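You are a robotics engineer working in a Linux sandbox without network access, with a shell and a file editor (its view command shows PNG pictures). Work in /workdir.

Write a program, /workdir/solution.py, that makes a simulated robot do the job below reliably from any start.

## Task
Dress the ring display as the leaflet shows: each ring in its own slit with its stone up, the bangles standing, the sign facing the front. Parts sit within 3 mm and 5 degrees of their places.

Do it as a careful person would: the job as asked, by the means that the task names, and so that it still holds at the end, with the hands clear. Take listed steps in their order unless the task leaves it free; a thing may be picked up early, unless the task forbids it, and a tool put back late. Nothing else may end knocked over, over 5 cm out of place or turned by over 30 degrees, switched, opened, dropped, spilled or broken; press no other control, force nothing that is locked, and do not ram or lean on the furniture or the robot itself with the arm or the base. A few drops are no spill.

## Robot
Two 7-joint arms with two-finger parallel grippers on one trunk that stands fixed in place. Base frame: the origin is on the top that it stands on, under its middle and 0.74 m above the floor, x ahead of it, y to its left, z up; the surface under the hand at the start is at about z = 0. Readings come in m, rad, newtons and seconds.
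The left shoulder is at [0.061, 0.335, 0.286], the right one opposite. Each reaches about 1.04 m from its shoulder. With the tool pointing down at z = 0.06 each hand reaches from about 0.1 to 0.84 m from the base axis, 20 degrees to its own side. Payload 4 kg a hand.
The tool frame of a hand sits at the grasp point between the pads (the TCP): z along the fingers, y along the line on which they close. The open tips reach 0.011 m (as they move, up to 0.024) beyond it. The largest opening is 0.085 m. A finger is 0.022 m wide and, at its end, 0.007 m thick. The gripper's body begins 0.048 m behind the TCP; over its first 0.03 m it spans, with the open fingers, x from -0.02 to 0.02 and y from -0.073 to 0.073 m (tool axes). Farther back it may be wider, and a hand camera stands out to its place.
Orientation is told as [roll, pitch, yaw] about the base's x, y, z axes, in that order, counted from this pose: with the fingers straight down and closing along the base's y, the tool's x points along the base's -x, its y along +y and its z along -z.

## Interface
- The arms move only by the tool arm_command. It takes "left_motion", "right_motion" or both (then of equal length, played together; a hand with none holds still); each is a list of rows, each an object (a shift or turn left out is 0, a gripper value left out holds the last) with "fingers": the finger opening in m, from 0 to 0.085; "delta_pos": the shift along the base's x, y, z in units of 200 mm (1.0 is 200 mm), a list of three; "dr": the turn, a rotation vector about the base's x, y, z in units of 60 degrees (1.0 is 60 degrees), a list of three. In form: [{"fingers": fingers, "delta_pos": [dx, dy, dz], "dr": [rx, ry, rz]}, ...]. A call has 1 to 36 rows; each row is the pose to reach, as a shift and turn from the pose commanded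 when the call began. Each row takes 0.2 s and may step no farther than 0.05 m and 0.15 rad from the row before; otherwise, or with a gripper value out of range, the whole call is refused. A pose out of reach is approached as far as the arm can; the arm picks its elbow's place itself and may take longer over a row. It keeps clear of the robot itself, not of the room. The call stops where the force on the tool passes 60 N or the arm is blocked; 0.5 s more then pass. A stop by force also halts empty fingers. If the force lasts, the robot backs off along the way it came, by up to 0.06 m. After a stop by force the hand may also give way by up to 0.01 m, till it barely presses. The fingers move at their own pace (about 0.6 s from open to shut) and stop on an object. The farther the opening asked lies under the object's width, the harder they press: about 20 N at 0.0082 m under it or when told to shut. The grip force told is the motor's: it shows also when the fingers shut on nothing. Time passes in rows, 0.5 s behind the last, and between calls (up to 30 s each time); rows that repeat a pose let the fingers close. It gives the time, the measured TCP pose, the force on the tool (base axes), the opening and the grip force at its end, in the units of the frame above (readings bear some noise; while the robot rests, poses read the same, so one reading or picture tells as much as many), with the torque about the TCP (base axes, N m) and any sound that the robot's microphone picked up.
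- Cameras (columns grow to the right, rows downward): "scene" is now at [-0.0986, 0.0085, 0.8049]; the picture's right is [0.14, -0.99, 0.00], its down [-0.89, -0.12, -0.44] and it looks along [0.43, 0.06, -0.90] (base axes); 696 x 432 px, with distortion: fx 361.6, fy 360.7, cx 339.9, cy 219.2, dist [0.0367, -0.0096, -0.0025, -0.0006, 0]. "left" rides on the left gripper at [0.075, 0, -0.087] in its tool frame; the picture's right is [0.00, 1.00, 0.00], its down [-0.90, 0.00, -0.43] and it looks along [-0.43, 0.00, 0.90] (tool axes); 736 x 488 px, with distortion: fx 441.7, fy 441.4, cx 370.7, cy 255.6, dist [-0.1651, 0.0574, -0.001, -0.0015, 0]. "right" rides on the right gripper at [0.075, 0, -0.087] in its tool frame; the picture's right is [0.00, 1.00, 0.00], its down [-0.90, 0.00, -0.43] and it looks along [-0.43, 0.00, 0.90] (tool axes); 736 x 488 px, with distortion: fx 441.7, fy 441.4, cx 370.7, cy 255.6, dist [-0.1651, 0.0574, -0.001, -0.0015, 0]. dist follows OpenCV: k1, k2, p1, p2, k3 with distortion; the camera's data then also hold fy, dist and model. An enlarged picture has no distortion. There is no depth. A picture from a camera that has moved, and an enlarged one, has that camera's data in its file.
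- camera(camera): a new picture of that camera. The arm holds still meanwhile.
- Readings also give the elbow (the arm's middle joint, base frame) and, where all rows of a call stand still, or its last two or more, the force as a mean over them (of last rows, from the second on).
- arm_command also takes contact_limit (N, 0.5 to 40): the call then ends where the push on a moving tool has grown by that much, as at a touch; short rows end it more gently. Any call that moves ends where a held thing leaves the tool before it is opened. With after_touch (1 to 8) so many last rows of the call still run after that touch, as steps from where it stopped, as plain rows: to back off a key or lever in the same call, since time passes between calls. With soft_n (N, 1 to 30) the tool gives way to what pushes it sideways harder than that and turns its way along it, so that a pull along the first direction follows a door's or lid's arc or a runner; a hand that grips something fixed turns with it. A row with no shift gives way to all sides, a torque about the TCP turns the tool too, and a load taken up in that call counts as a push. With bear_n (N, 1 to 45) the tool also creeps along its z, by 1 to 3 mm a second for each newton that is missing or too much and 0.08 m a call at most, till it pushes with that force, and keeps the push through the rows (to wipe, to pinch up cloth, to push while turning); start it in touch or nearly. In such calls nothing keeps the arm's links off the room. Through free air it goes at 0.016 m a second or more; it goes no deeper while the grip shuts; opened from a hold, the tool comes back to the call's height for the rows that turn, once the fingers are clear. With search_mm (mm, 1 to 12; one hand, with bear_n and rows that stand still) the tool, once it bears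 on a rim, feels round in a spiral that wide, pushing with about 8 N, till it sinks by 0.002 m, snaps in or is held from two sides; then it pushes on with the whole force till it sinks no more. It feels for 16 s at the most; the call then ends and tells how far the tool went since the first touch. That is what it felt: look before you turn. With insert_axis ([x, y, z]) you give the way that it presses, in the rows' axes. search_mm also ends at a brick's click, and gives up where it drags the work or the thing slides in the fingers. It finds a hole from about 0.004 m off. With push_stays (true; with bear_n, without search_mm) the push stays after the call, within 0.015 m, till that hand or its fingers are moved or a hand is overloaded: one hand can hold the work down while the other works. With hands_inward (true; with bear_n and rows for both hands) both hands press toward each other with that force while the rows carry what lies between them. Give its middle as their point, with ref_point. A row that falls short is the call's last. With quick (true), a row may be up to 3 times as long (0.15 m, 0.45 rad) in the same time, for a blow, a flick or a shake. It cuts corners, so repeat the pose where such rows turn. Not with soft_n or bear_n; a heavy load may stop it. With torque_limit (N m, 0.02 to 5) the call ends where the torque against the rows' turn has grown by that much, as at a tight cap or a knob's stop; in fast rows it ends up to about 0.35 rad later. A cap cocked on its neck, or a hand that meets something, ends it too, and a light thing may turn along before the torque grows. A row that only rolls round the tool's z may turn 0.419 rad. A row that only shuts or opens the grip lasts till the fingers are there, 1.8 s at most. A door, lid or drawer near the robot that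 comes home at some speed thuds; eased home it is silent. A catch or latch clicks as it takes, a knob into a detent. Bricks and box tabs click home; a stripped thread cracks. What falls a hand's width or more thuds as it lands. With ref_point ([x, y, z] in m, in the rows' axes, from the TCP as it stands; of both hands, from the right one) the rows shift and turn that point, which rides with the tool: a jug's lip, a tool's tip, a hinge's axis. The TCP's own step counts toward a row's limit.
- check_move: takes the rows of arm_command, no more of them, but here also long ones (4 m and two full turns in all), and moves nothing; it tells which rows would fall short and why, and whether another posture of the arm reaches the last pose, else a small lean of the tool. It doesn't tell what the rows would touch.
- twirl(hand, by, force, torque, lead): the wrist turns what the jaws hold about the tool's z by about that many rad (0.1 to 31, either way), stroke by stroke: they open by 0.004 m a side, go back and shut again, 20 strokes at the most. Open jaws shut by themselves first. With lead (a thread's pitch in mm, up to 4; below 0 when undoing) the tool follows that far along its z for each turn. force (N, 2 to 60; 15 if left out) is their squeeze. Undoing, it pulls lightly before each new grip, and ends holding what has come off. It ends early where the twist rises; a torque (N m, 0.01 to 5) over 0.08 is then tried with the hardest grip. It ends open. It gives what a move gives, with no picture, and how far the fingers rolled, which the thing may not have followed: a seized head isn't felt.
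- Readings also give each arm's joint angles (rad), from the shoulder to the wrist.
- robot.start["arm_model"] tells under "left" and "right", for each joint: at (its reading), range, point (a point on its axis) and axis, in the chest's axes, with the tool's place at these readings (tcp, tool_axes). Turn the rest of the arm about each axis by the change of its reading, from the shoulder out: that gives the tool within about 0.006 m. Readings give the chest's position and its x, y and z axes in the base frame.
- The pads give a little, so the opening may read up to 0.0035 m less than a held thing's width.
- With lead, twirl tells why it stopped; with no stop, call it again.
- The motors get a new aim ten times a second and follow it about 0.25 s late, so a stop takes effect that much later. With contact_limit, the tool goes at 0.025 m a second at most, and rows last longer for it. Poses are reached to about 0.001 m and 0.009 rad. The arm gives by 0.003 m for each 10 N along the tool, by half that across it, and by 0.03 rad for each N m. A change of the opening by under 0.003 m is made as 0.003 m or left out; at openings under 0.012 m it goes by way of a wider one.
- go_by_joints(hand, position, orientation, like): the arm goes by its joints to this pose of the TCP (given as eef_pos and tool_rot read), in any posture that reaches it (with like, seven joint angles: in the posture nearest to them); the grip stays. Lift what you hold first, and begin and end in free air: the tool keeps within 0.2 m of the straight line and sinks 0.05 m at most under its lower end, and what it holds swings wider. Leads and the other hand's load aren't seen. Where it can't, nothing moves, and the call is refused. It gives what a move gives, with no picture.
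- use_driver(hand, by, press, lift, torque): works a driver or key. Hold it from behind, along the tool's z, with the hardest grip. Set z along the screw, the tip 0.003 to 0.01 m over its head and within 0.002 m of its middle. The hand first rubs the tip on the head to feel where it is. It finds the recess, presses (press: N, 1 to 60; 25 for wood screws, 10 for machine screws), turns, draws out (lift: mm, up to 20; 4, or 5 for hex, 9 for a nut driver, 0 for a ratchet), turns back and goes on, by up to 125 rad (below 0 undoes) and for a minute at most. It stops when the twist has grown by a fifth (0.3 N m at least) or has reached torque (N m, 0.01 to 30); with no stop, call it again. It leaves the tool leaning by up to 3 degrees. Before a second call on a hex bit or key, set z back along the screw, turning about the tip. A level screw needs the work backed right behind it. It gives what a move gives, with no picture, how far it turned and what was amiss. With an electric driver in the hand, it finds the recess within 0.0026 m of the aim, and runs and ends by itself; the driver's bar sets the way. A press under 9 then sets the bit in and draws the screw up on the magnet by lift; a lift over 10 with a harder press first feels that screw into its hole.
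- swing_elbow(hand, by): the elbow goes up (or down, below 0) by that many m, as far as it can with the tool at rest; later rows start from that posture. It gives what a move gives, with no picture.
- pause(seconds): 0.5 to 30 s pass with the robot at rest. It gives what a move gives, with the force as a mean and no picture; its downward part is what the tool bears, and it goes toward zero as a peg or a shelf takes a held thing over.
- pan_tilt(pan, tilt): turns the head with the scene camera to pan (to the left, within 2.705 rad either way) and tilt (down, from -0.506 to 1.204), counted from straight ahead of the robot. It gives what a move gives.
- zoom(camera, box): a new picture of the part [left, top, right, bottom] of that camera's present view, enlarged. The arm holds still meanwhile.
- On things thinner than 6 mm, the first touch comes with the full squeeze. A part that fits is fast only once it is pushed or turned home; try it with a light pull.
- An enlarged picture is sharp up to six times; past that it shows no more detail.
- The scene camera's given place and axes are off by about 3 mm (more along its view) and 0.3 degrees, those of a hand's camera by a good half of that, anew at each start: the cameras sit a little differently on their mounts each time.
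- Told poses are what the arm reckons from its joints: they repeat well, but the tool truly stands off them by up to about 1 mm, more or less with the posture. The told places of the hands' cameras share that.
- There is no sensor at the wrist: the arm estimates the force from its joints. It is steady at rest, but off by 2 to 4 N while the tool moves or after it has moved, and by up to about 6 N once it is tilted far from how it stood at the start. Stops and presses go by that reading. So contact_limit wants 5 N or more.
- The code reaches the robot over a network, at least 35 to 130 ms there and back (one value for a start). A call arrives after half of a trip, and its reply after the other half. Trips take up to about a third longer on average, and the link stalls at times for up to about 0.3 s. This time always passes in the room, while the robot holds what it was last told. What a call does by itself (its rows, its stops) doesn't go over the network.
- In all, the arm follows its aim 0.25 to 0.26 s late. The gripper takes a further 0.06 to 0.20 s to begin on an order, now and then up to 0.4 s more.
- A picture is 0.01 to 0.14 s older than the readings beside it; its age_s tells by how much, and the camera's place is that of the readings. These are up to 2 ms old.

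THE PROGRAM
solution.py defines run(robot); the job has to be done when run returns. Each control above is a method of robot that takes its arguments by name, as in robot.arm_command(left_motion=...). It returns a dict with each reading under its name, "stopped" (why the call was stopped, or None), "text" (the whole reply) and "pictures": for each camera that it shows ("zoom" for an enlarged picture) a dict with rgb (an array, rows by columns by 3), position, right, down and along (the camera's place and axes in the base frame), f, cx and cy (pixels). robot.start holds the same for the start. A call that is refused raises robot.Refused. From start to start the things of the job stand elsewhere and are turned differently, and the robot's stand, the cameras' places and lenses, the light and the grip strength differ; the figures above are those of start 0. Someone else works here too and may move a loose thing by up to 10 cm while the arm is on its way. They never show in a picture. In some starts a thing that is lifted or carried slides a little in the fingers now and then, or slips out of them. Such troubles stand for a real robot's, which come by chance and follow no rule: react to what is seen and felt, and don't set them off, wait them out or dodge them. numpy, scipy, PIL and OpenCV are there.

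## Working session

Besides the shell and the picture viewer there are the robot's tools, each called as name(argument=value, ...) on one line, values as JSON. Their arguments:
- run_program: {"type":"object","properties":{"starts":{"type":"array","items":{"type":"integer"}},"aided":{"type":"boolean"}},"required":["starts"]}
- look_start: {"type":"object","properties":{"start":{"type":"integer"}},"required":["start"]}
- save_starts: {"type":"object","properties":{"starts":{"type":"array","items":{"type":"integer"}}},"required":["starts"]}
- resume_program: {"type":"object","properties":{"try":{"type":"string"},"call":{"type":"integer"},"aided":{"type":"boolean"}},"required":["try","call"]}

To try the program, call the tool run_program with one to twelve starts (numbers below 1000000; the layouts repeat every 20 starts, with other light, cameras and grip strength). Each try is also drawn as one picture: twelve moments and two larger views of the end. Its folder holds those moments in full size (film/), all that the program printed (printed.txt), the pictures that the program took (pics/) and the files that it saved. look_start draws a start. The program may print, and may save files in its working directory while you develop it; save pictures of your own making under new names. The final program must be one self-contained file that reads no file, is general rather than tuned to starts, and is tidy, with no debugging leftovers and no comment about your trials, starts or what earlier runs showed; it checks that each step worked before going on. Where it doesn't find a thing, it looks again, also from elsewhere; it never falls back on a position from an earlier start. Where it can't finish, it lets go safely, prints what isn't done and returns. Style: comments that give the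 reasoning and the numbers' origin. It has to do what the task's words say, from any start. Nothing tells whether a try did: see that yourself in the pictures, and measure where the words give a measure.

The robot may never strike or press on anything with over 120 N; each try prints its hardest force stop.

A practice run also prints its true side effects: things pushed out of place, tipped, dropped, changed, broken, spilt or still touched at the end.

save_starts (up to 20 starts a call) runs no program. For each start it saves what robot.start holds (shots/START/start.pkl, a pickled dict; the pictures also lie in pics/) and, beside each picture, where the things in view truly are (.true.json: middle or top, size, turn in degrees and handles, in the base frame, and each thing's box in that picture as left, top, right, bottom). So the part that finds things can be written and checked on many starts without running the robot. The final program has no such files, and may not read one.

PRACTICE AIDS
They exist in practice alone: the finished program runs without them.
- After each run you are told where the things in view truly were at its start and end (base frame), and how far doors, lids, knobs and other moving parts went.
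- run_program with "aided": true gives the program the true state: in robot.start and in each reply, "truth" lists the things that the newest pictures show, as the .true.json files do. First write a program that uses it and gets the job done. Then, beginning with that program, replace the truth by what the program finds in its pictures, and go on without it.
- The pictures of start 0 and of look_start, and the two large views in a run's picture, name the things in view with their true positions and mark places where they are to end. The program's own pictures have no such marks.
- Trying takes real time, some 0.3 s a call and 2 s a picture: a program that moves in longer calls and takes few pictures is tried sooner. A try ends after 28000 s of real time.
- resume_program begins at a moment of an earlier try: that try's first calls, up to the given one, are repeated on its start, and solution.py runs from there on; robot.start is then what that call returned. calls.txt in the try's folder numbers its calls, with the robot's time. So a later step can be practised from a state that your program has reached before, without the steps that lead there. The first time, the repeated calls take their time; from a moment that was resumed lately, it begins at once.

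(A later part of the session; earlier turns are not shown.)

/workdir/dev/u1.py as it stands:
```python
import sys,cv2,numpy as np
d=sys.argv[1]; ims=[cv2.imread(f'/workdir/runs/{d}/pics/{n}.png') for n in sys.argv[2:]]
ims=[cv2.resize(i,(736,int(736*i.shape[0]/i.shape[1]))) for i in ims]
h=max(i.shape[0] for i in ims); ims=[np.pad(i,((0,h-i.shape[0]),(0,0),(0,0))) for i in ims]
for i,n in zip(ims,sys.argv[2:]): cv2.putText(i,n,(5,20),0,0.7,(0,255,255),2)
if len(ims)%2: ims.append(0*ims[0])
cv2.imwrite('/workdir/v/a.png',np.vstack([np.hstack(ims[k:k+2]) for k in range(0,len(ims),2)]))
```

View /workdir/v/a.png

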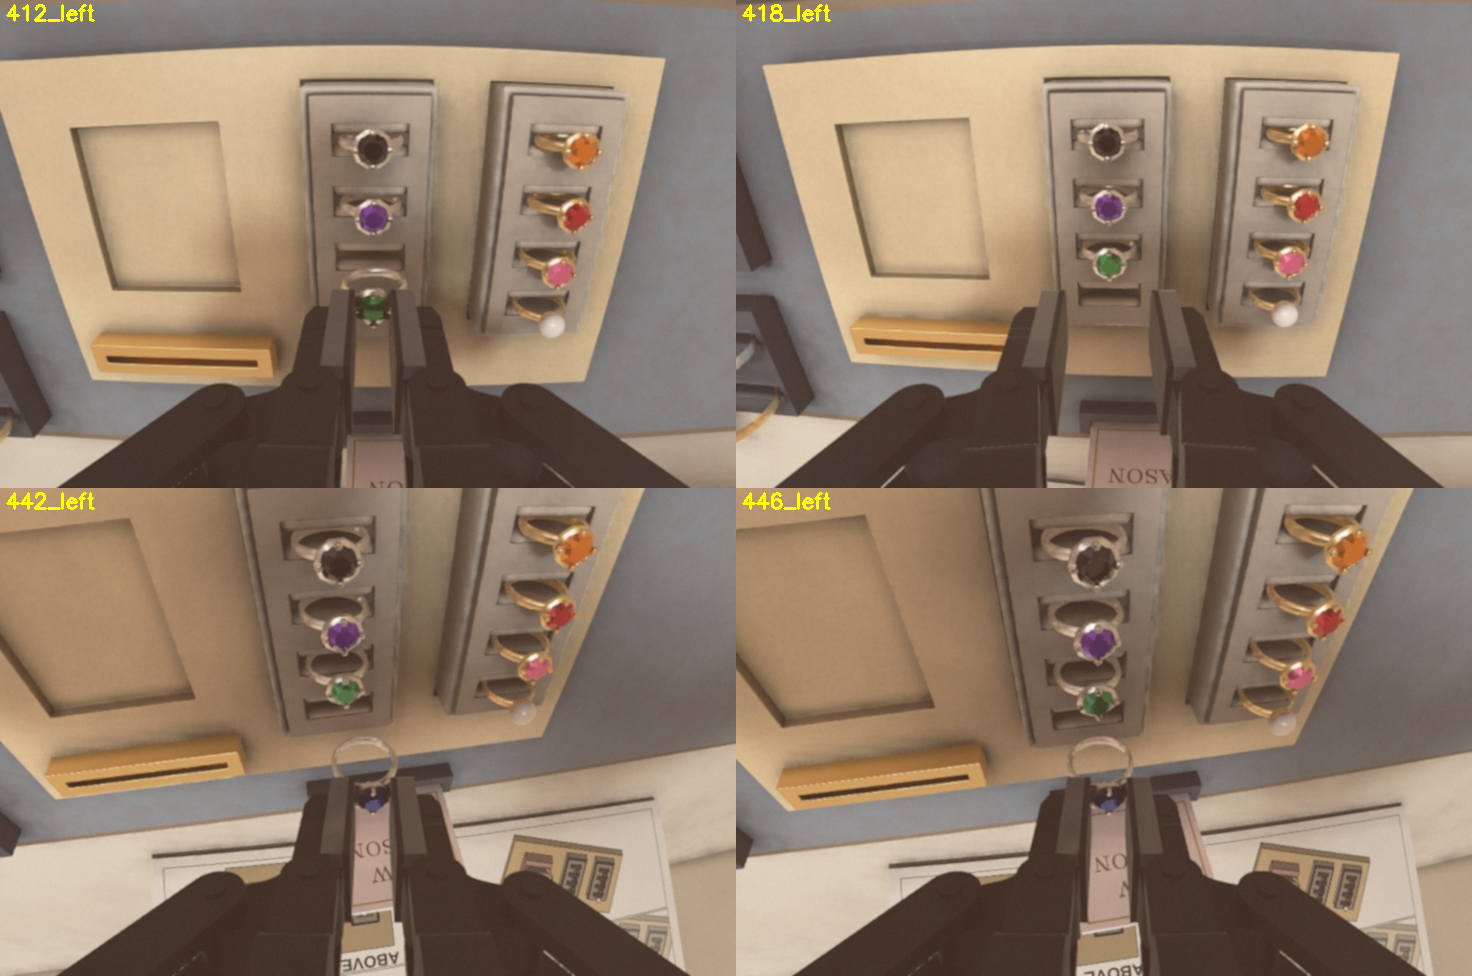

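```bash
cd /workdir; sed -n 560,622p runs/046_start164/calls.txt | tr '\n' ';'; echo; ls runs/046_start164/pics | grep png | sort -n | sed 's/.png//g' | grep -v zoom | awk -F_ '$1>540 && $1<1130 {printf "%s ", $0}'
```

```text
560 778.3 s arm_command;561 779.8 s arm_command;562 780.9 s pause;563 781.1 s camera;564 781.9 s check_move;565 783.5 s arm_command;566 785.1 s arm_command;567 786.3 s pause;568 786.4 s camera;569 787.0 s check_move;570 787.9 s arm_command;571 789.0 s pause;572 789.2 s camera;573 792.3 s arm_command;574 793.6 s arm_command;575 795.1 s arm_command;576 796.1 s arm_command;577 796.3 s check_move;578 798.9 s arm_command;579 800.1 s pause;580 800.2 s camera;581 801.5 s arm_command;582 802.6 s pause;583 802.8 s camera;584 804.5 s arm_command;585 807.9 s arm_command;586 809.9 s arm_command;587 811.4 s arm_command;588 812.5 s pause;589 812.7 s camera;590 813.5 s check_move;591 815.8 s arm_command;592 816.6 s arm_command;593 817.8 s pause;594 817.9 s camera;595 818.6 s check_move;596 819.5 s arm_command;597 820.6 s pause;598 820.8 s camera;599 823.9 s arm_command;600 825.0 s arm_command;601 826.5 s arm_command;602 827.5 s arm_command;603 827.6 s check_move;604 829.2 s arm_command;605 830.4 s pause;606 830.5 s camera;607 831.8 s arm_command;608 833.0 s pause;609 833.1 s camera;610 834.9 s arm_command;611 838.2 s arm_command;612 840.6 s arm_command;613 842.1 s arm_command;614 843.2 s pause;615 843.4 s camera;616 844.0 s check_move;617 846.3 s arm_command;618 848.5 s arm_command;619 851.8 s go_by_joints;620 852.9 s pan_tilt;621 853.1 s camera;622 853.2 s zoom;
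541_left 547_left 553_left 558_left 569_left 572_left 578_left 591_right 595_right 603_right 606_right 612_right 618_right 622_right 630_right 633_right 639_right 644_right 648_right 657_right 660_right 666_right 672_scene 686_right 691_right 700_left 706_left 715_right 721_right 727_right 733_right 738_right 744_right 753_left 759_left 764_left 769_left 773_left 781_left 784_left 790_left 795_left 802_scene 817_left 823_scene 838_left 844_scene 875_left 881_scene 895_left 905_right 910_right 920_left 924_left 929_left 933_left 938_left 942_left 947_left 951_left 956_left 960_left 965_scene 979_left 984_left 990_left 1001_right 1008_scene 1023_right 1029_right 1035_scene 1049_right 1054_right 1064_left 1069_left 1079_right 1085_right 1092_right 1097_right 1102_right 1108_right 1117_left 1122_left 1127_left 
```

View /workdir/runs/046_start164/film.png

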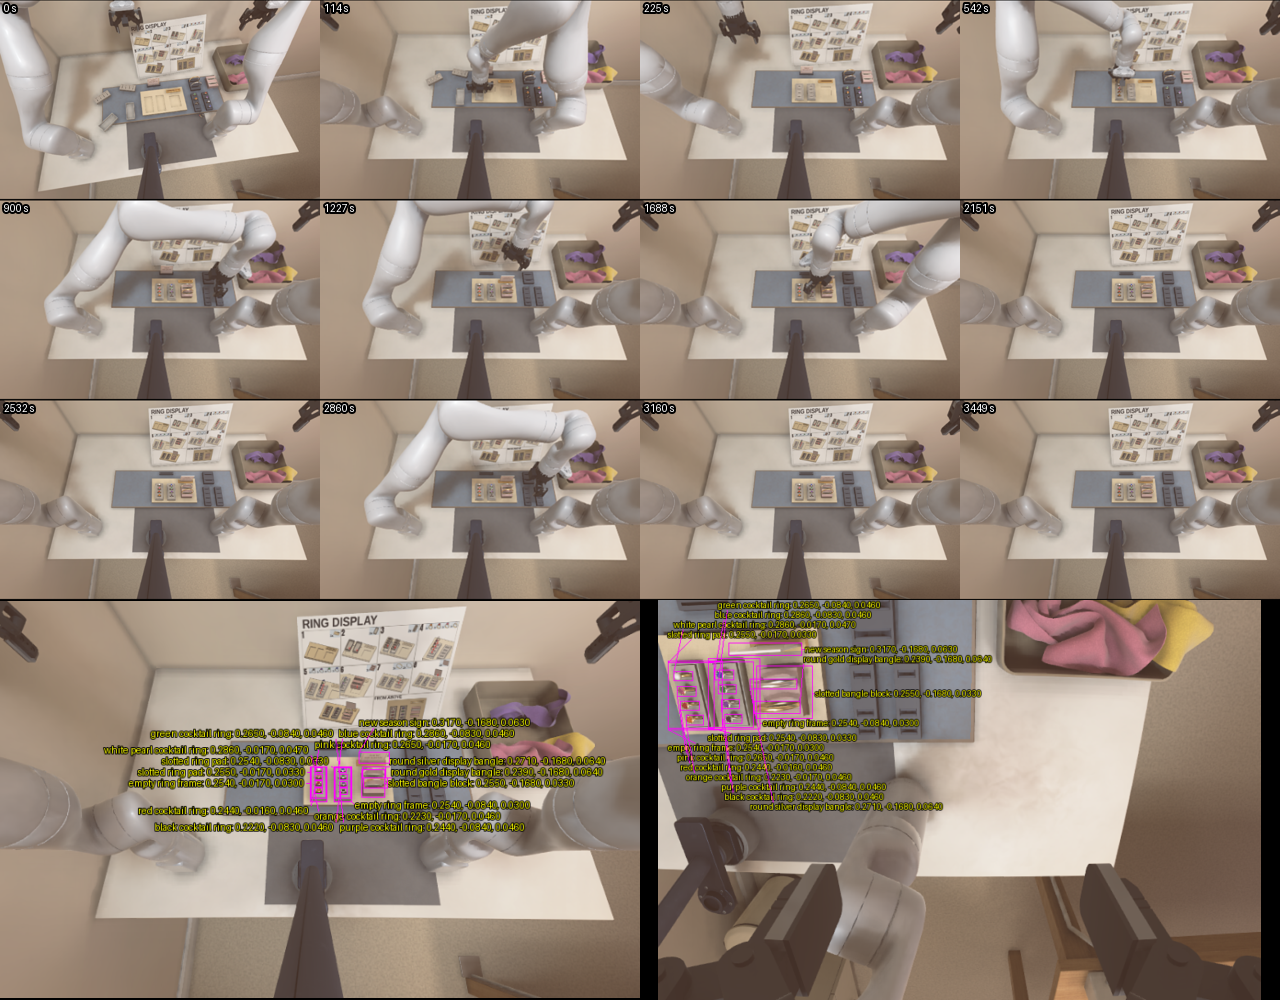

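```bash
cd /workdir; python dev/u1.py 046_start164 660_right 666_right 784_left 795_left 817_left 838_left
```

```text
(no output)
```

View /workdir/v/a.png

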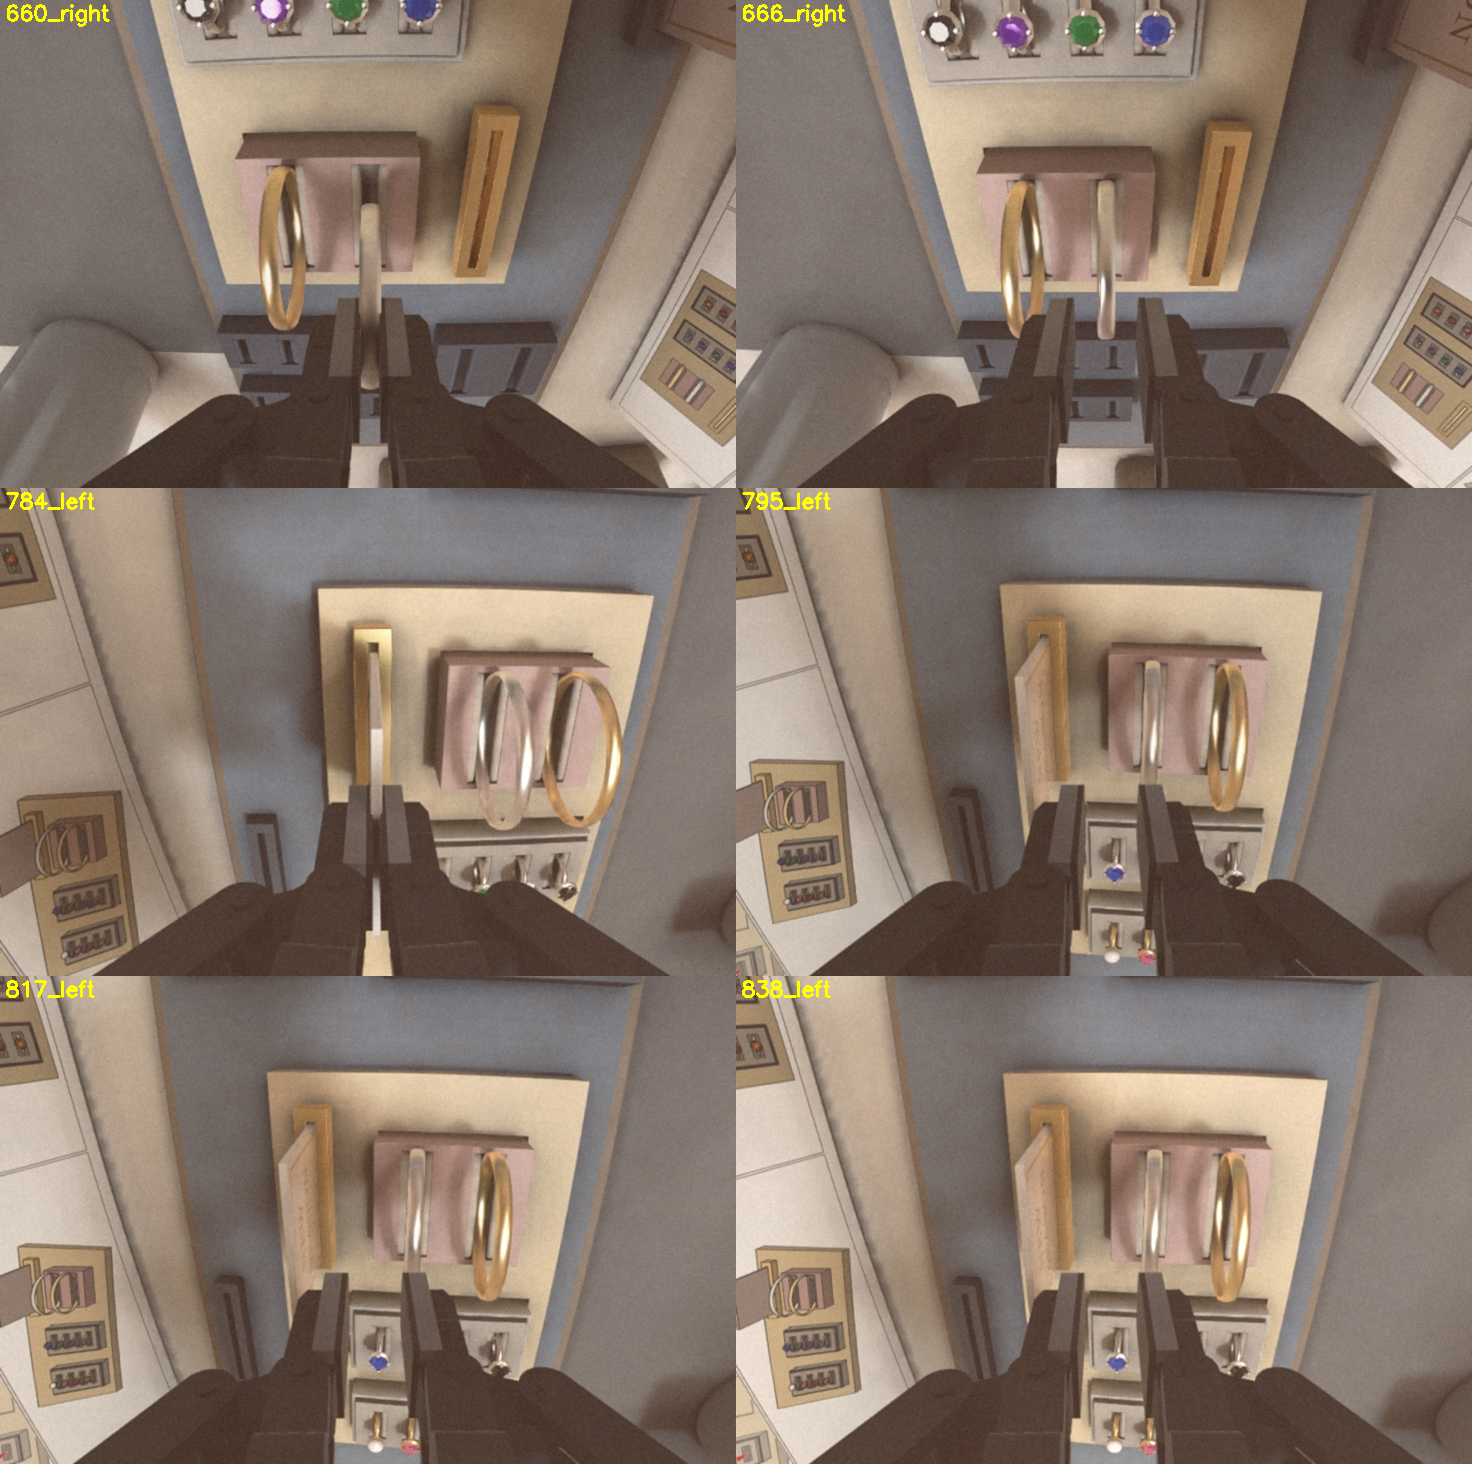

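```bash
cd /workdir; cat src/50_arm.py; cat dev/lib.py | head -40; sed -n 60,160p src/20_shapes.py
```

```text
# ---------------------------------------------------------------- arms

# From the robot's arm model: the two long links, and the wrist's place in the tool frame.
UPPER_ARM, FOREARM, WRIST = 420.8, 314.3, np.array([0, 0, -309.5])
# The elbow's limits keep the wrist between 245 and 735 from the shoulder.
NEAREST, FARTHEST = 255, 718
WRIST_BEND = 2.04
HUB = (330, 0)      # well within the reach of both arms
# The left tool's place and the joint angles, with the elbow straight up; the right arm mirrors
# them. Parked, an arm is out of the way of the other one and of the scene camera.
READY = (380, 220, 280), (0.33, 0.1, 0, 1.83, 0, 1.21, -0.33)
PARKED = (240, 430, 480), (-0.51, -0.22, 0, 1.49, 0, 1.87, 0.51)


class Arm:
    def __init__(self, robot, side):
        self.robot, self.side = robot, side
        self.shoulder = np.array([60., 330 if side == "left" else -330, 286])
        self.bias = np.zeros(3)     # brings this arm's readings into agreement with the stand's pose
        self.parked = False
        self.white = None           # the deck's colour in this hand's camera, once that is calibrated
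        self.load = self.hold = None    # the part in the fingers, and its pose in the tool frame
        self.shut_at = 0            # the opening at which they took it
        self.failed = []            # tool poses that did not work out
        self.read(robot.start)
        self.aim = self.pose        # the commanded pose, from which rows are counted
        self.mount = inv(self.pose) @ told_camera(robot.start["pictures"][side])

    def read(self, reply):
        turn = Rotation.from_euler("xyz", reply[self.side + "_tool_rot"]).as_rotvec()
        self.pose = pose(np.array(reply[self.side + "_eef_pos"]) * 1000 + self.bias, turn) @ DOWN
        self.gap = reply[self.side + "_finger_gap"] * 1000
        self.force = np.array(reply[self.side + "_wrist_force"])
        self.elbow = np.array(reply[self.side + "_elbow"]) * 1000
        self.twist = np.pi - np.sign(self.shoulder[1]) * reply[self.side + "_joint angles"][6]
        if self.load:
            self.load.pose = self.pose @ self.hold

    def shift(self, by):
        """Take the tool to stand elsewhere than its readings say."""
        self.bias, self.pose, self.aim = self.bias + by, nudged(self.pose, by), nudged(self.aim, by)

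    def body(self, tools):
        """The boxes of the hand and its load at each of the tool poses."""
        parts = [placed_boxes(tools @ self.hold, self.load.shape.solids)] if self.load else []
        return np.concatenate([placed_boxes(tools, hand_boxes(self.gap))] + parts, axis=-3)

    def rows(self, poses):
        rows, last = [], np.zeros(3)
        for shift, turn in zip((poses - self.aim)[:, :3, 3], rotvec(poses @ inv(self.aim))):
            # A turn has to count on past half a circle, not jump to the other sense.
            last = min(turn, turn - 2 * np.pi * unit(turn), key=lambda option: norm(option - last))
            rows.append({"delta_pos": (shift / 200).tolist(), "dr": (last / (60 * DEG)).tolist()})
        return rows

    def call(self, control, **arguments):
        reply = control(**arguments)
        self.read(reply)
        return reply["stopped"]

    def command(self, rows, **options):
        return self.call(self.robot.arm_command, **{self.side + "_motion": rows}, **options)

    def station(self, which):
        (x, y, z), _ = which
        return pose((x, y * np.sign(self.shoulder[1]), z), np.pi * Z) @ DOWN

    def go_by_joints(self, station):
        """On the way to its parking place the upper arm passes the vertical, where a straight
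        path may flip the shoulder over. A way by the joints cannot."""
        goal = self.station(station)
        stopped = self.call(self.robot.go_by_joints, hand=self.side, position=(goal[:3, 3] / 1000).tolist(),
                            orientation=[0, 0, np.pi], like=list(station[1]))
        self.aim, self.parked = self.pose, station is PARKED and not stopped
        if stopped:
            raise Trouble(f"the {self.side} arm stopped short: {stopped}")

    def journey(self, poses):
        """Follow a long way. Left to itself, the elbow wanders sideways, and there is a wall."""
        for leg in np.array_split(poses, len(poses) // 15 + 1):
            sideways = unit(np.cross(apply(self.pose, WRIST[None])[0] - self.shoulder, Z))
            if abs((self.elbow - self.shoulder) @ sideways) > 70:
                with suppress(Trouble):
                    self.read(self.robot.swing_elbow(hand=self.side, by=0.3))
            self.follow(leg)

    def follow(self, poses, touch=None):
        """Pass through the poses. Returns whether a touch of that many N ended it early."""
        options = {"contact_limit": touch} if touch else {}
        while len(poses):
            leg, poses = poses[:36], poses[36:]
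            stopped = self.command(self.rows(leg), **options)
            if stopped and "left the tool" in stopped and not self.load:
                # The robot tells of a slip that the shut fingers have shown already.
                self.aim = self.pose
                return self.follow(np.vstack([between(self.aim, leg[0]), leg[1:], poses]), touch)
            touched = bool(stopped) and "as much as was asked" in stopped
            distance, angle = apart(leg[-1], self.pose)
            lost = touched or stopped or distance > (4 if touch else 2.5) or angle > 2 * DEG
            if touched:
                # The commanded pose stays on the line, as far along as the tool got.
                way = between(self.aim, leg[-1], 0.1)
                self.aim = way[apart(way, self.pose)[0].argmin()]
            elif lost:
                self.aim = self.pose
            else:
                # The tool scatters about the commanded pose, so a reading corrects that only in part.
                share, end = 0 if touch else 0.25, leg[-1]
                self.aim = nudged(end, share * (self.pose - end)[:3, 3], share * rotvec(self.pose @ inv(end)))
            empty = self.gap < max(self.shut_at / 2, self.shut_at - 8)
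            if self.load and (empty or stopped and "left the tool" in stopped):
                part, self.load = self.load, None
                part.lose()
                raise Trouble(f"the {part.name} slipped out of the fingers")
            if touched:
                return True
            if lost:
                self.failed.append(leg[-1])
                raise Trouble(f"the {self.side} arm stopped short: {stopped or 'out of reach'}")
        return False

    def go(self, goal, step=45, touch=None):
        return self.follow(between(self.aim, goal, step), touch)

    def trim(self, goal, touch):
        """At long reach the arm stops short by more than its usual scatter; make up for that."""
        if apart(goal, self.pose)[0] > 0.8:
            self.aim = nudged(self.aim, (self.pose - self.aim)[:3, 3])
            self.go(goal, 2, touch)

    def fingers(self, *gaps):
        if self.command([{"fingers": float(np.clip(gap, 0, OPEN)) / 1000} for gap in gaps]):
            self.aim = self.pose    # After a stop the arm may have backed off.

    def picture(self):
        # The arm creeps on by some tenths of a mm after a move.
        self.read(self.robot.pause(seconds=0.5))
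        return self.robot.camera(camera=self.side)["pictures"][self.side]

    def view(self, picture, fingers=False):
        view = View.of(picture, self.pose @ self.mount)
        view.white = self.white
        if not fingers:
            for hull in finger_hulls(self.gap):
                view.blank(apply(self.pose, hull), 1)
        return view

    def look(self):
        return self.view(self.picture())

    def calibrate(self, picture):
        """Correct the camera's place on the tool by where the open fingers show. That puts
        its error near zero just where it matters, between the fingertips."""
        found = fit(finger_outline(self.gap), [self.view(picture, True)], self.pose, 2.5, 0.01 * DEG, tries=60)
        if found.quality > 0.55:
            self.mount = inv(found.pose) @ self.pose @ self.mount
        return found.quality > 0.55

    def posture(self, tools):
        """For tool poses, with the elbow up: the room left to the reach's limits in mm, and
        the last joint's angle, which cannot pass through 0."""
        out = tools[:, :3, :3] @ WRIST + tools[:, :3, 3] - self.shoulder
        span = norm(out, axis=1, keepdims=True)
        ahead = (span ** 2 + UPPER_ARM ** 2 - FOREARM ** 2) / (2 * span)
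        up = unit(Z - unit(out) * unit(out)[:, 2:])
        elbow = ahead * unit(out) + np.sqrt(np.maximum(UPPER_ARM ** 2 - ahead ** 2, 0)) * up
        hinge = np.cross(out - elbow, tools[:, :3, 2])
        bend = angle_between(out - elbow, tools[:, :3, 2])
        room = np.min([span[:, 0] - NEAREST, FARTHEST - span[:, 0], 200 * (WRIST_BEND - bend)], 0)
        twist = np.arctan2(-np.sum(hinge * tools[:, :3, 0], 1), np.sum(hinge * tools[:, :3, 1], 1))
        return room, twist % (2 * np.pi)

    def effort(self, tools):
        """What speaks against tool poses: nearness to the arm's limits, and earlier failures.
        The arm moves its elbow as it likes, which shifts the last joint by up to 0.35 rad."""
        room, twist = self.posture(tools)
        ease = np.minimum(room, 100 * (np.pi - abs(twist - np.pi) - 0.35))
        cost = np.where(ease > 0, np.maximum(50 - ease, 0) / 8 + 0.3 * abs(twist - np.pi), np.inf)
        for failure in self.failed:
            distance, angle = apart(failure, tools)
            cost += 5 * np.exp(-(distance / 50) ** 2 - (angle / (25 * DEG)) ** 2)
        return cost

    def pulled_into_reach(self, tools):
        """A path's poses, shifted level so that the wrist is neither too near nor too far."""
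        out = tools[:, :3, :3] @ WRIST + tools[:, :3, 3] - self.shoulder
        radius, span = norm(out[:, :2], axis=1), norm(out, axis=1)
        near, far = (np.sqrt(np.maximum(limit ** 2 - out[:, 2] ** 2, 0))
                     for limit in (min(NEAREST, *span[[0, -1]]), max(FARTHEST, *span[[0, -1]])))
        # Close over the shoulder the first joint would have to whip round.
        wanted = np.clip(radius, np.maximum(near, min(215, *radius[[0, -1]])), far)
        return nudged(tools, out * (1, 1, 0) * (wanted / radius - 1)[:, None])

    def path(self, stops, goal):
        """Poses through the stops (x, y, z and the share of the turn made by then), turning
        to the goal the way round that the last joint allows."""
        leans = [swing(-Z, end[:3, 2]) for end in (self.aim, goal)]
        yaws = [rotvec(pose(turn=-lean) @ end @ DOWN)[2] for lean, end in zip(leans, (self.aim, goal))]

        def poses_for(yaw):
            angle = abs(yaw) + norm(leans[1] - leans[0])
            legs = [np.linspace(a, b, int(max(norm(b[:3] - a[:3]) / 14, angle * (b - a)[3] / 0.06)) + 1, False)
                    for a, b in zip(stops, stops[1:])]
            places, share = np.split(np.vstack(legs + [stops[-1]]), [3], axis=1)
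            return self.pulled_into_reach(pose(places, leans[0] + share * (leans[1] - leans[0]))
                                          @ pose(turn=Z * (yaws[0] + share * yaw)) @ DOWN)

        short = (yaws[1] - yaws[0] + np.pi) % (2 * np.pi) - np.pi
        twist = np.unwrap(self.posture(poses_for(short))[1])
        twist += 2 * np.pi * round((self.twist - twist[0]) / (2 * np.pi))
        return poses_for(short - 2 * np.pi * np.floor(twist[-1] / (2 * np.pi)))[1:]

    def route(self, goal, obstacles):
        """The lowest way to the goal that keeps the hand and its load clear of the obstacles:
        straight, else over them, else by way of the hub, where there is room to turn."""
        ends = np.array([self.aim, goal])
        clear_ends = clearance(self.body(ends), obstacles, 13)
        start, end = ends[:, :3, 3]
        for lift, detour in sorted(itertools.product((0, 15, 30, 50, 75, 110, 160, 230), (False, True)),
                                   key=lambda way: way[0] + 70 * way[1]):
            first, last = np.maximum((start[2], end[2]), min(start[2], end[2]) + lift)
            middle = [(*HUB, first, 0), (*HUB, last, 1)] if detour else []
            poses = self.path(np.array([(*start, 0), (*start[:2], first, 0), *middle,
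                                        (*end[:2], last, 1), (*end, 1)]), goal)
            # The hand may start and end close to things, but must gain room as it leaves them.
            from_ends = norm(poses[:, None, :2, 3] - ends[:, :2, 3], axis=2)
            wanted = np.minimum((clear_ends - 1 + 0.1 * from_ends).min(1), 12)
            if (clearance(self.body(poses), obstacles, 13) >= wanted).all():
                poses = thinned(self.aim, poses)
                if self.reaches(poses):
                    return poses
        return None

    def reaches(self, poses):
        """Whether the robot itself expects to get through the poses."""
        picked = poses[np.linspace(0, len(poses) - 1, min(len(poses), 36)).round().astype(int)]
        reply = self.robot.check_move(**{self.side + "_motion": self.rows(picked)})
        return "fall short" not in reply["text"]


def thinned(start, poses):
    """As few of the poses as the limits of a row allow. The arm cuts corners, so these come twice."""
    kept, skipped = [start], []
    for one, following in zip(poses, poses[1:]):
        skipped.append(one[:3, 3])
        distance, angle = apart(kept[-1], following)
        heading = unit((following - kept[-1])[:3, 3])
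        aside = norm(np.cross(np.array(skipped) - kept[-1][:3, 3], heading), axis=1).max()
        if distance > 45 or angle > 0.13 or aside > 2:
            corner = angle_between((one - kept[-1])[:3, 3], (following - one)[:3, 3]) > 45 * DEG
            kept.extend(list(between(kept[-1], one)) + [one] * int(corner))
            skipped = []
    return np.array(kept[1:] + list(between(kept[-1], poses[-1])))


import glob,pickle,time,sys,json,types
import numpy as np
SRC=''.join(open(f).read() for f in sorted(glob.glob('/workdir/src/[0-9]*.py')))
exec(compile(SRC,'src','exec'),globals())
np.set_printoptions(precision=2,suppress=True,linewidth=180)
def draw(view,items,s=2,crop=None,blur=1,others=(),size=None):
    im=view.rgb[...,::-1].copy(); im[view.usable==0]=im[view.usable==0]//2+np.uint8([40,0,0])
    allu=[]
    marks=[]
    for shape,T in items:
        sg=Sighting(view,shape,T[None],others); sup=sg.measure(T[None],blur)[0][0]
        P,_=shape.outline(apply(inv(T),view.eye[None])[None]); u=view.project(apply(T,P[0])); allu.append(u)
        marks+=[(a,b) for a,b,c in zip(u,sup,sg.seen[0]) if c]
    x0=y0=0
    if crop:
        u=np.vstack(allu); c=(u.min(0)+u.max(0))/2; h=max((u.max(0)-u.min(0)).max()/2+crop,10); x0,y0=c-h; s=(size or 480)/(2*h)
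        im=cv2.warpAffine(im,np.array([[s,0,(.5-x0)*s-.5],[0,s,(.5-y0)*s-.5]]),(size or 480,)*2,flags=cv2.INTER_CUBIC)
    else: im=cv2.resize(im,None,fx=s,fy=s,interpolation=cv2.INTER_CUBIC)
    for a,b in marks:
        cv2.circle(im,tuple(int(x) for x in ((a-(x0,y0)+.5)*s-.5)*16),20,(0,int(255*min(1,b*1.5)),int(255*min(1,2*(1-b)))),-1,16,4)
    return im
def mont(ims,cols,out='/workdir/v/a.png',labels=None):
    ims=list(ims); h=max(i.shape[0] for i in ims); w=max(i.shape[1] for i in ims)
    ims=[cv2.copyMakeBorder(i,0,h-i.shape[0],0,w-i.shape[1],0) for i in ims]
    for i,l in zip(ims,labels or []): cv2.putText(i,str(l),(3,14),0,.5,(0,255,255),1)
    while len(ims)%cols: ims.append(ims[0]*0)
    cv2.imwrite(out,np.vstack([np.hstack(ims[i:i+cols]) for i in range(0,len(ims),cols)]))
def show(T): return np.r_[T[:3,3],rotvec(T)/DEG]
def load(run):
    f=open(glob.glob(f'/workdir/runs/{run}/log.pkl*')[0],'rb'); L=pickle.load(f)
    if isinstance(L,tuple):
        L=[L]
        try:
            while 1: L.append(pickle.load(f))
        except Exception: pass
    for n,k,r in L[1:]:
        if isinstance(r,dict):
            for p in r['pictures'].values(): p['rgb']=cv2.imdecode(p['rgb'],1)
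    return L
def hand_views(L,fingers=False):

def box_edges(a_box, spacing):
    uprights = [line((x, y, a_box[0, 2]), (x, y, a_box[1, 2]), spacing)
                for x in a_box[:, 0] for y in a_box[:, 1]]
    # The foot is often lost in its own shadow, so it gets fewer points.
    return np.vstack([rim(a_box, spacing), rim(a_box, 2 * spacing, 0)] + uprights)


def hoop(centre, normal, radius, count, radial, axial, sides=(1, -1)):
    """Both outlines of a round band whose section has these half widths."""
    first = unit(np.cross(normal, Y))
    angles = np.linspace(0, 2 * np.pi, count, endpoint=False)[:, None]
    out = np.cos(angles) * first + np.sin(angles) * np.cross(normal, first)
    return np.vstack([np.hstack([centre + radius * out, side * np.cross(normal, out), radial * out,
                                 np.tile(axial * normal, (count, 1))]) for side in sides])


def slotted(body, slots, spacing, lined=False, tinted=()):
    """A box with slots in its top. A lined slot has a rolled lip along either side."""
    edges = [box_edges(body, spacing)] + [rim(slot, spacing) for slot in slots]
    for (x0, y0, _), (x1, y1, top) in slots if lined else ():
        edges += [line((x1 - 2, y0 + 2, top - 1.4), (x1 - 2, y1 - 2, top - 1.4), 0.7 * spacing, 1),
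                  line((x0 + 2, y1 - 2, top - 1.4), (x0 + 2, y0 + 2, top - 1.4), 0.7 * spacing, 1)]
    return Shape(edges, [body], slots, tinted=tinted)


def joined(*shapes):
    return Shape([shape.edges for shape in shapes], np.vstack([shape.opaque for shape in shapes]),
                 np.vstack([shape.pockets for shape in shapes]))


def row_of(xs, x, y, z):
    return np.array([box(x, y, z) + (centre, 0, 0) for centre in xs])


# All sizes were measured in close pictures of the things. As a part sits on the deck,
# its x points to the back and its z up.
SLITS = (-31.5, -10.5, 10.5, 31.5)
BANGLE_SLOTS = (-16, 16)
FRAME_HOLLOW = box(46.8, 20.3, (-5.5, 9.1))
FRAME = Shape([box_edges(box(48.9, 22.35, (-9.5, 9.1)), 6), rim(FRAME_HOLLOW, 6), rim(FRAME_HOLLOW, 8, 0)],
              [box(48.9, 22.35, (-9.5, 9.1))], [FRAME_HOLLOW], tinted=grid((-25, 0, 25), (-8, 0, 8), [-5.5]))
PAD = slotted(box(46, 19.5, 9), row_of(SLITS, 5.25, 12.6, (-2, 9)), 6, True, grid((-41, 0, 41), (-14, 0, 14), [9]))
BLOCK = slotted(box(35, 29, 13), row_of(BANGLE_SLOTS, 6.6, 26.1, (-2, 13)), 6, True,
                grid((-29, 0, 29), (-18, 0, 18), [13]))
CARD = box(1.5, 35, 37.5)
SIGN = Shape([line((x, -35, z), (x, 35, z), 4) for x in (-1.5, 1.5) for z in (-37.5, 37.5)]
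             + [line((x, y, -37.5), (x, y, 37.5), 4) for x in (-1.5, 1.5) for y in (-35, 35)]
             # The printed border, which stops well short of the foot.
             + [line((-1.5, -31.4, z), (-1.5, 31.4, z), 4) for z in (-25, 33.9)]
             + [line((-1.5, y, -25), (-1.5, y, 33.9), 4) for y in (-31.4, 31.4)]
             # Seen edge on, only the short edges tell where it is.
             + [line((-1, y, z), (1, y, z), 0.4) for y in (-35, 35) for z in (-37.5, 37.5)], [CARD],
             tinted=grid([-1.5], (-28, 0, 28), (-31, -12, 29)))
# Five rows of points across the first of the sign's two words.
WORD = grid([-1.5], np.linspace(-15, 15, 21), range(13, 23, 2))
BANGLE = Shape([hoop(0, X, 29.7, 70, 1, 3)] + [line(-1.5 * end, 1.5 * end, 0.4, 30.7) for end in (X, -X)],
               [box(3, 30.7, 13), box(3, 23, 23), box(3, 13, 30.7)],
               opaque=(), tinted=hoop(0, X, 30, 24, 0, 0, (1,))[:, :3])
BAND = hoop(0, X, 9.4, 32, 0.85, 1.3)
BAND_BOXES = [box(1.6, 10.3, 5), box(1.6, 8, 8), box(1.6, 5, 10.3)]
RING = Shape([BAND, hoop(13.2 * Z, Z, 5, 30, 0.8, 0.9, (-1,)), hoop(13.9 * Z, Z, 4.65, 22, 0, 0, (1,))],
             BAND_BOXES + [box(5.7, 5.7, (11, 16.6))],
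             opaque=[box(3.7, 1.5, (11.5, 13.6)), box(1.5, 3.7, (11.5, 13.6)), box(2.8, 2.8, (11.5, 13.6))],
             tinted=np.vstack([hoop(15.8 * Z, Z, 1.4, 5, 0, 0, (1,)), hoop(14.8 * Z, Z, 3.3, 10, 0, 0, (1,))])[:, :3])
PEARL_RING = Shape([BAND] + [hoop(13.9 * Z, normal, 0, 16, 4.8, 4.8, (1,)) for normal in (X, Z)],
                   BAND_BOXES + [box(4.8, 4.8, (9.1, 18.7))], opaque=[box(2.5, 2.5, (11.4, 16.4))],
                   tinted=hoop(15 * Z, Z, 1.8, 7, 0, 0, (1,))[:, :3])

# The stand is a felt board with the deck and the holders on it. The deck is loose, so nothing may
# push it aside. The origin is the middle of its top.
DECK_TOP, FELT = 24.1, -15.6
FRAME_RECESSES = [box(50, 23.5, (-5, 0)) + (-14, y, 0) for y in (83, 16)]
BLOCK_RECESS = box(36, 30, (-5, 0)) + (-14, -68, 0)
RECESSES = FRAME_RECESSES + [BLOCK_RECESS]
SOCKET = np.array([52, -68, 0])
DECK = joined(Shape([box_edges(box(75, 125, (FELT, 0)), 12)]
                    + [rim(recess, 8, level) for recess in RECESSES for level in (0, 1)],
                    [box(75, 125, (FELT, 0))], RECESSES),
              slotted(box(8, 42, (0, 11)) + SOCKET, [box(2.05, 35.85, (1, 11)) + SOCKET], 7))
BOARD = box((-100, 140), 350, (-DECK_TOP, FELT))
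RING_HOLDERS, HOLDER_SLITS = np.array([(-35, -185, 0), (-35, -250, 0)]), (-42, -14, 14, 42)
BANGLE_HOLDER, HOLDER_SLOTS = np.array([82, -205, 0]), (-19, 19)
SIGN_HOLDER = np.array([115, 40, 0])
STAND = joined(DECK,
               Shape([rim(BOARD - Z, 20), rim(box((-94, 134), 344, (FELT, FELT)), 20)], [BOARD]),
               *[slotted(box(56, 18, (FELT, 0)) + holder, row_of(HOLDER_SLITS, 5.5, 12.7, (-11, 0)) + holder, 14)
                 for holder in RING_HOLDERS],
               slotted(box(38, 30, (FELT, 2)) + BANGLE_HOLDER,
                       row_of(HOLDER_SLOTS, 5.75, 26.1, (-12, 2)) + BANGLE_HOLDER, 14),
               slotted(box(8, 42, (FELT, -5.5)) + SIGN_HOLDER, [box(2.05, 35.85, (-15, -5.5)) + SIGN_HOLDER], 14))

# Two more things to keep clear of: the leaflet, known by the grid of its panels, and a basket.
LEAFLET = Shape([line((0, -202, z), (0, 202, z), 12) for z in (7.6, 95, 183, 271)]
                + [line((0, y, 0), (0, y, 271), 12) for y in (-210, -202, 0, 202, 210)]
                + [line((0, -210, 0), (0, 210, 0), 12)], [box((0, 60), 212, (0, 303))], opaque=())
BASKET = Shape([line((-110, y, z), (110, y, z), 10) for y, z in ((117, 84), (113, 0), (-117, 84), (-113, 0))]
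               + [line((x, -90, z), (x, 90, z), 10) for x, z in ((142, 84), (137, 0), (-142, 84), (-137, 0))],
               [box(146, 121, (0, 95))], opaque=[box(132, 108, (0, 80))])
```

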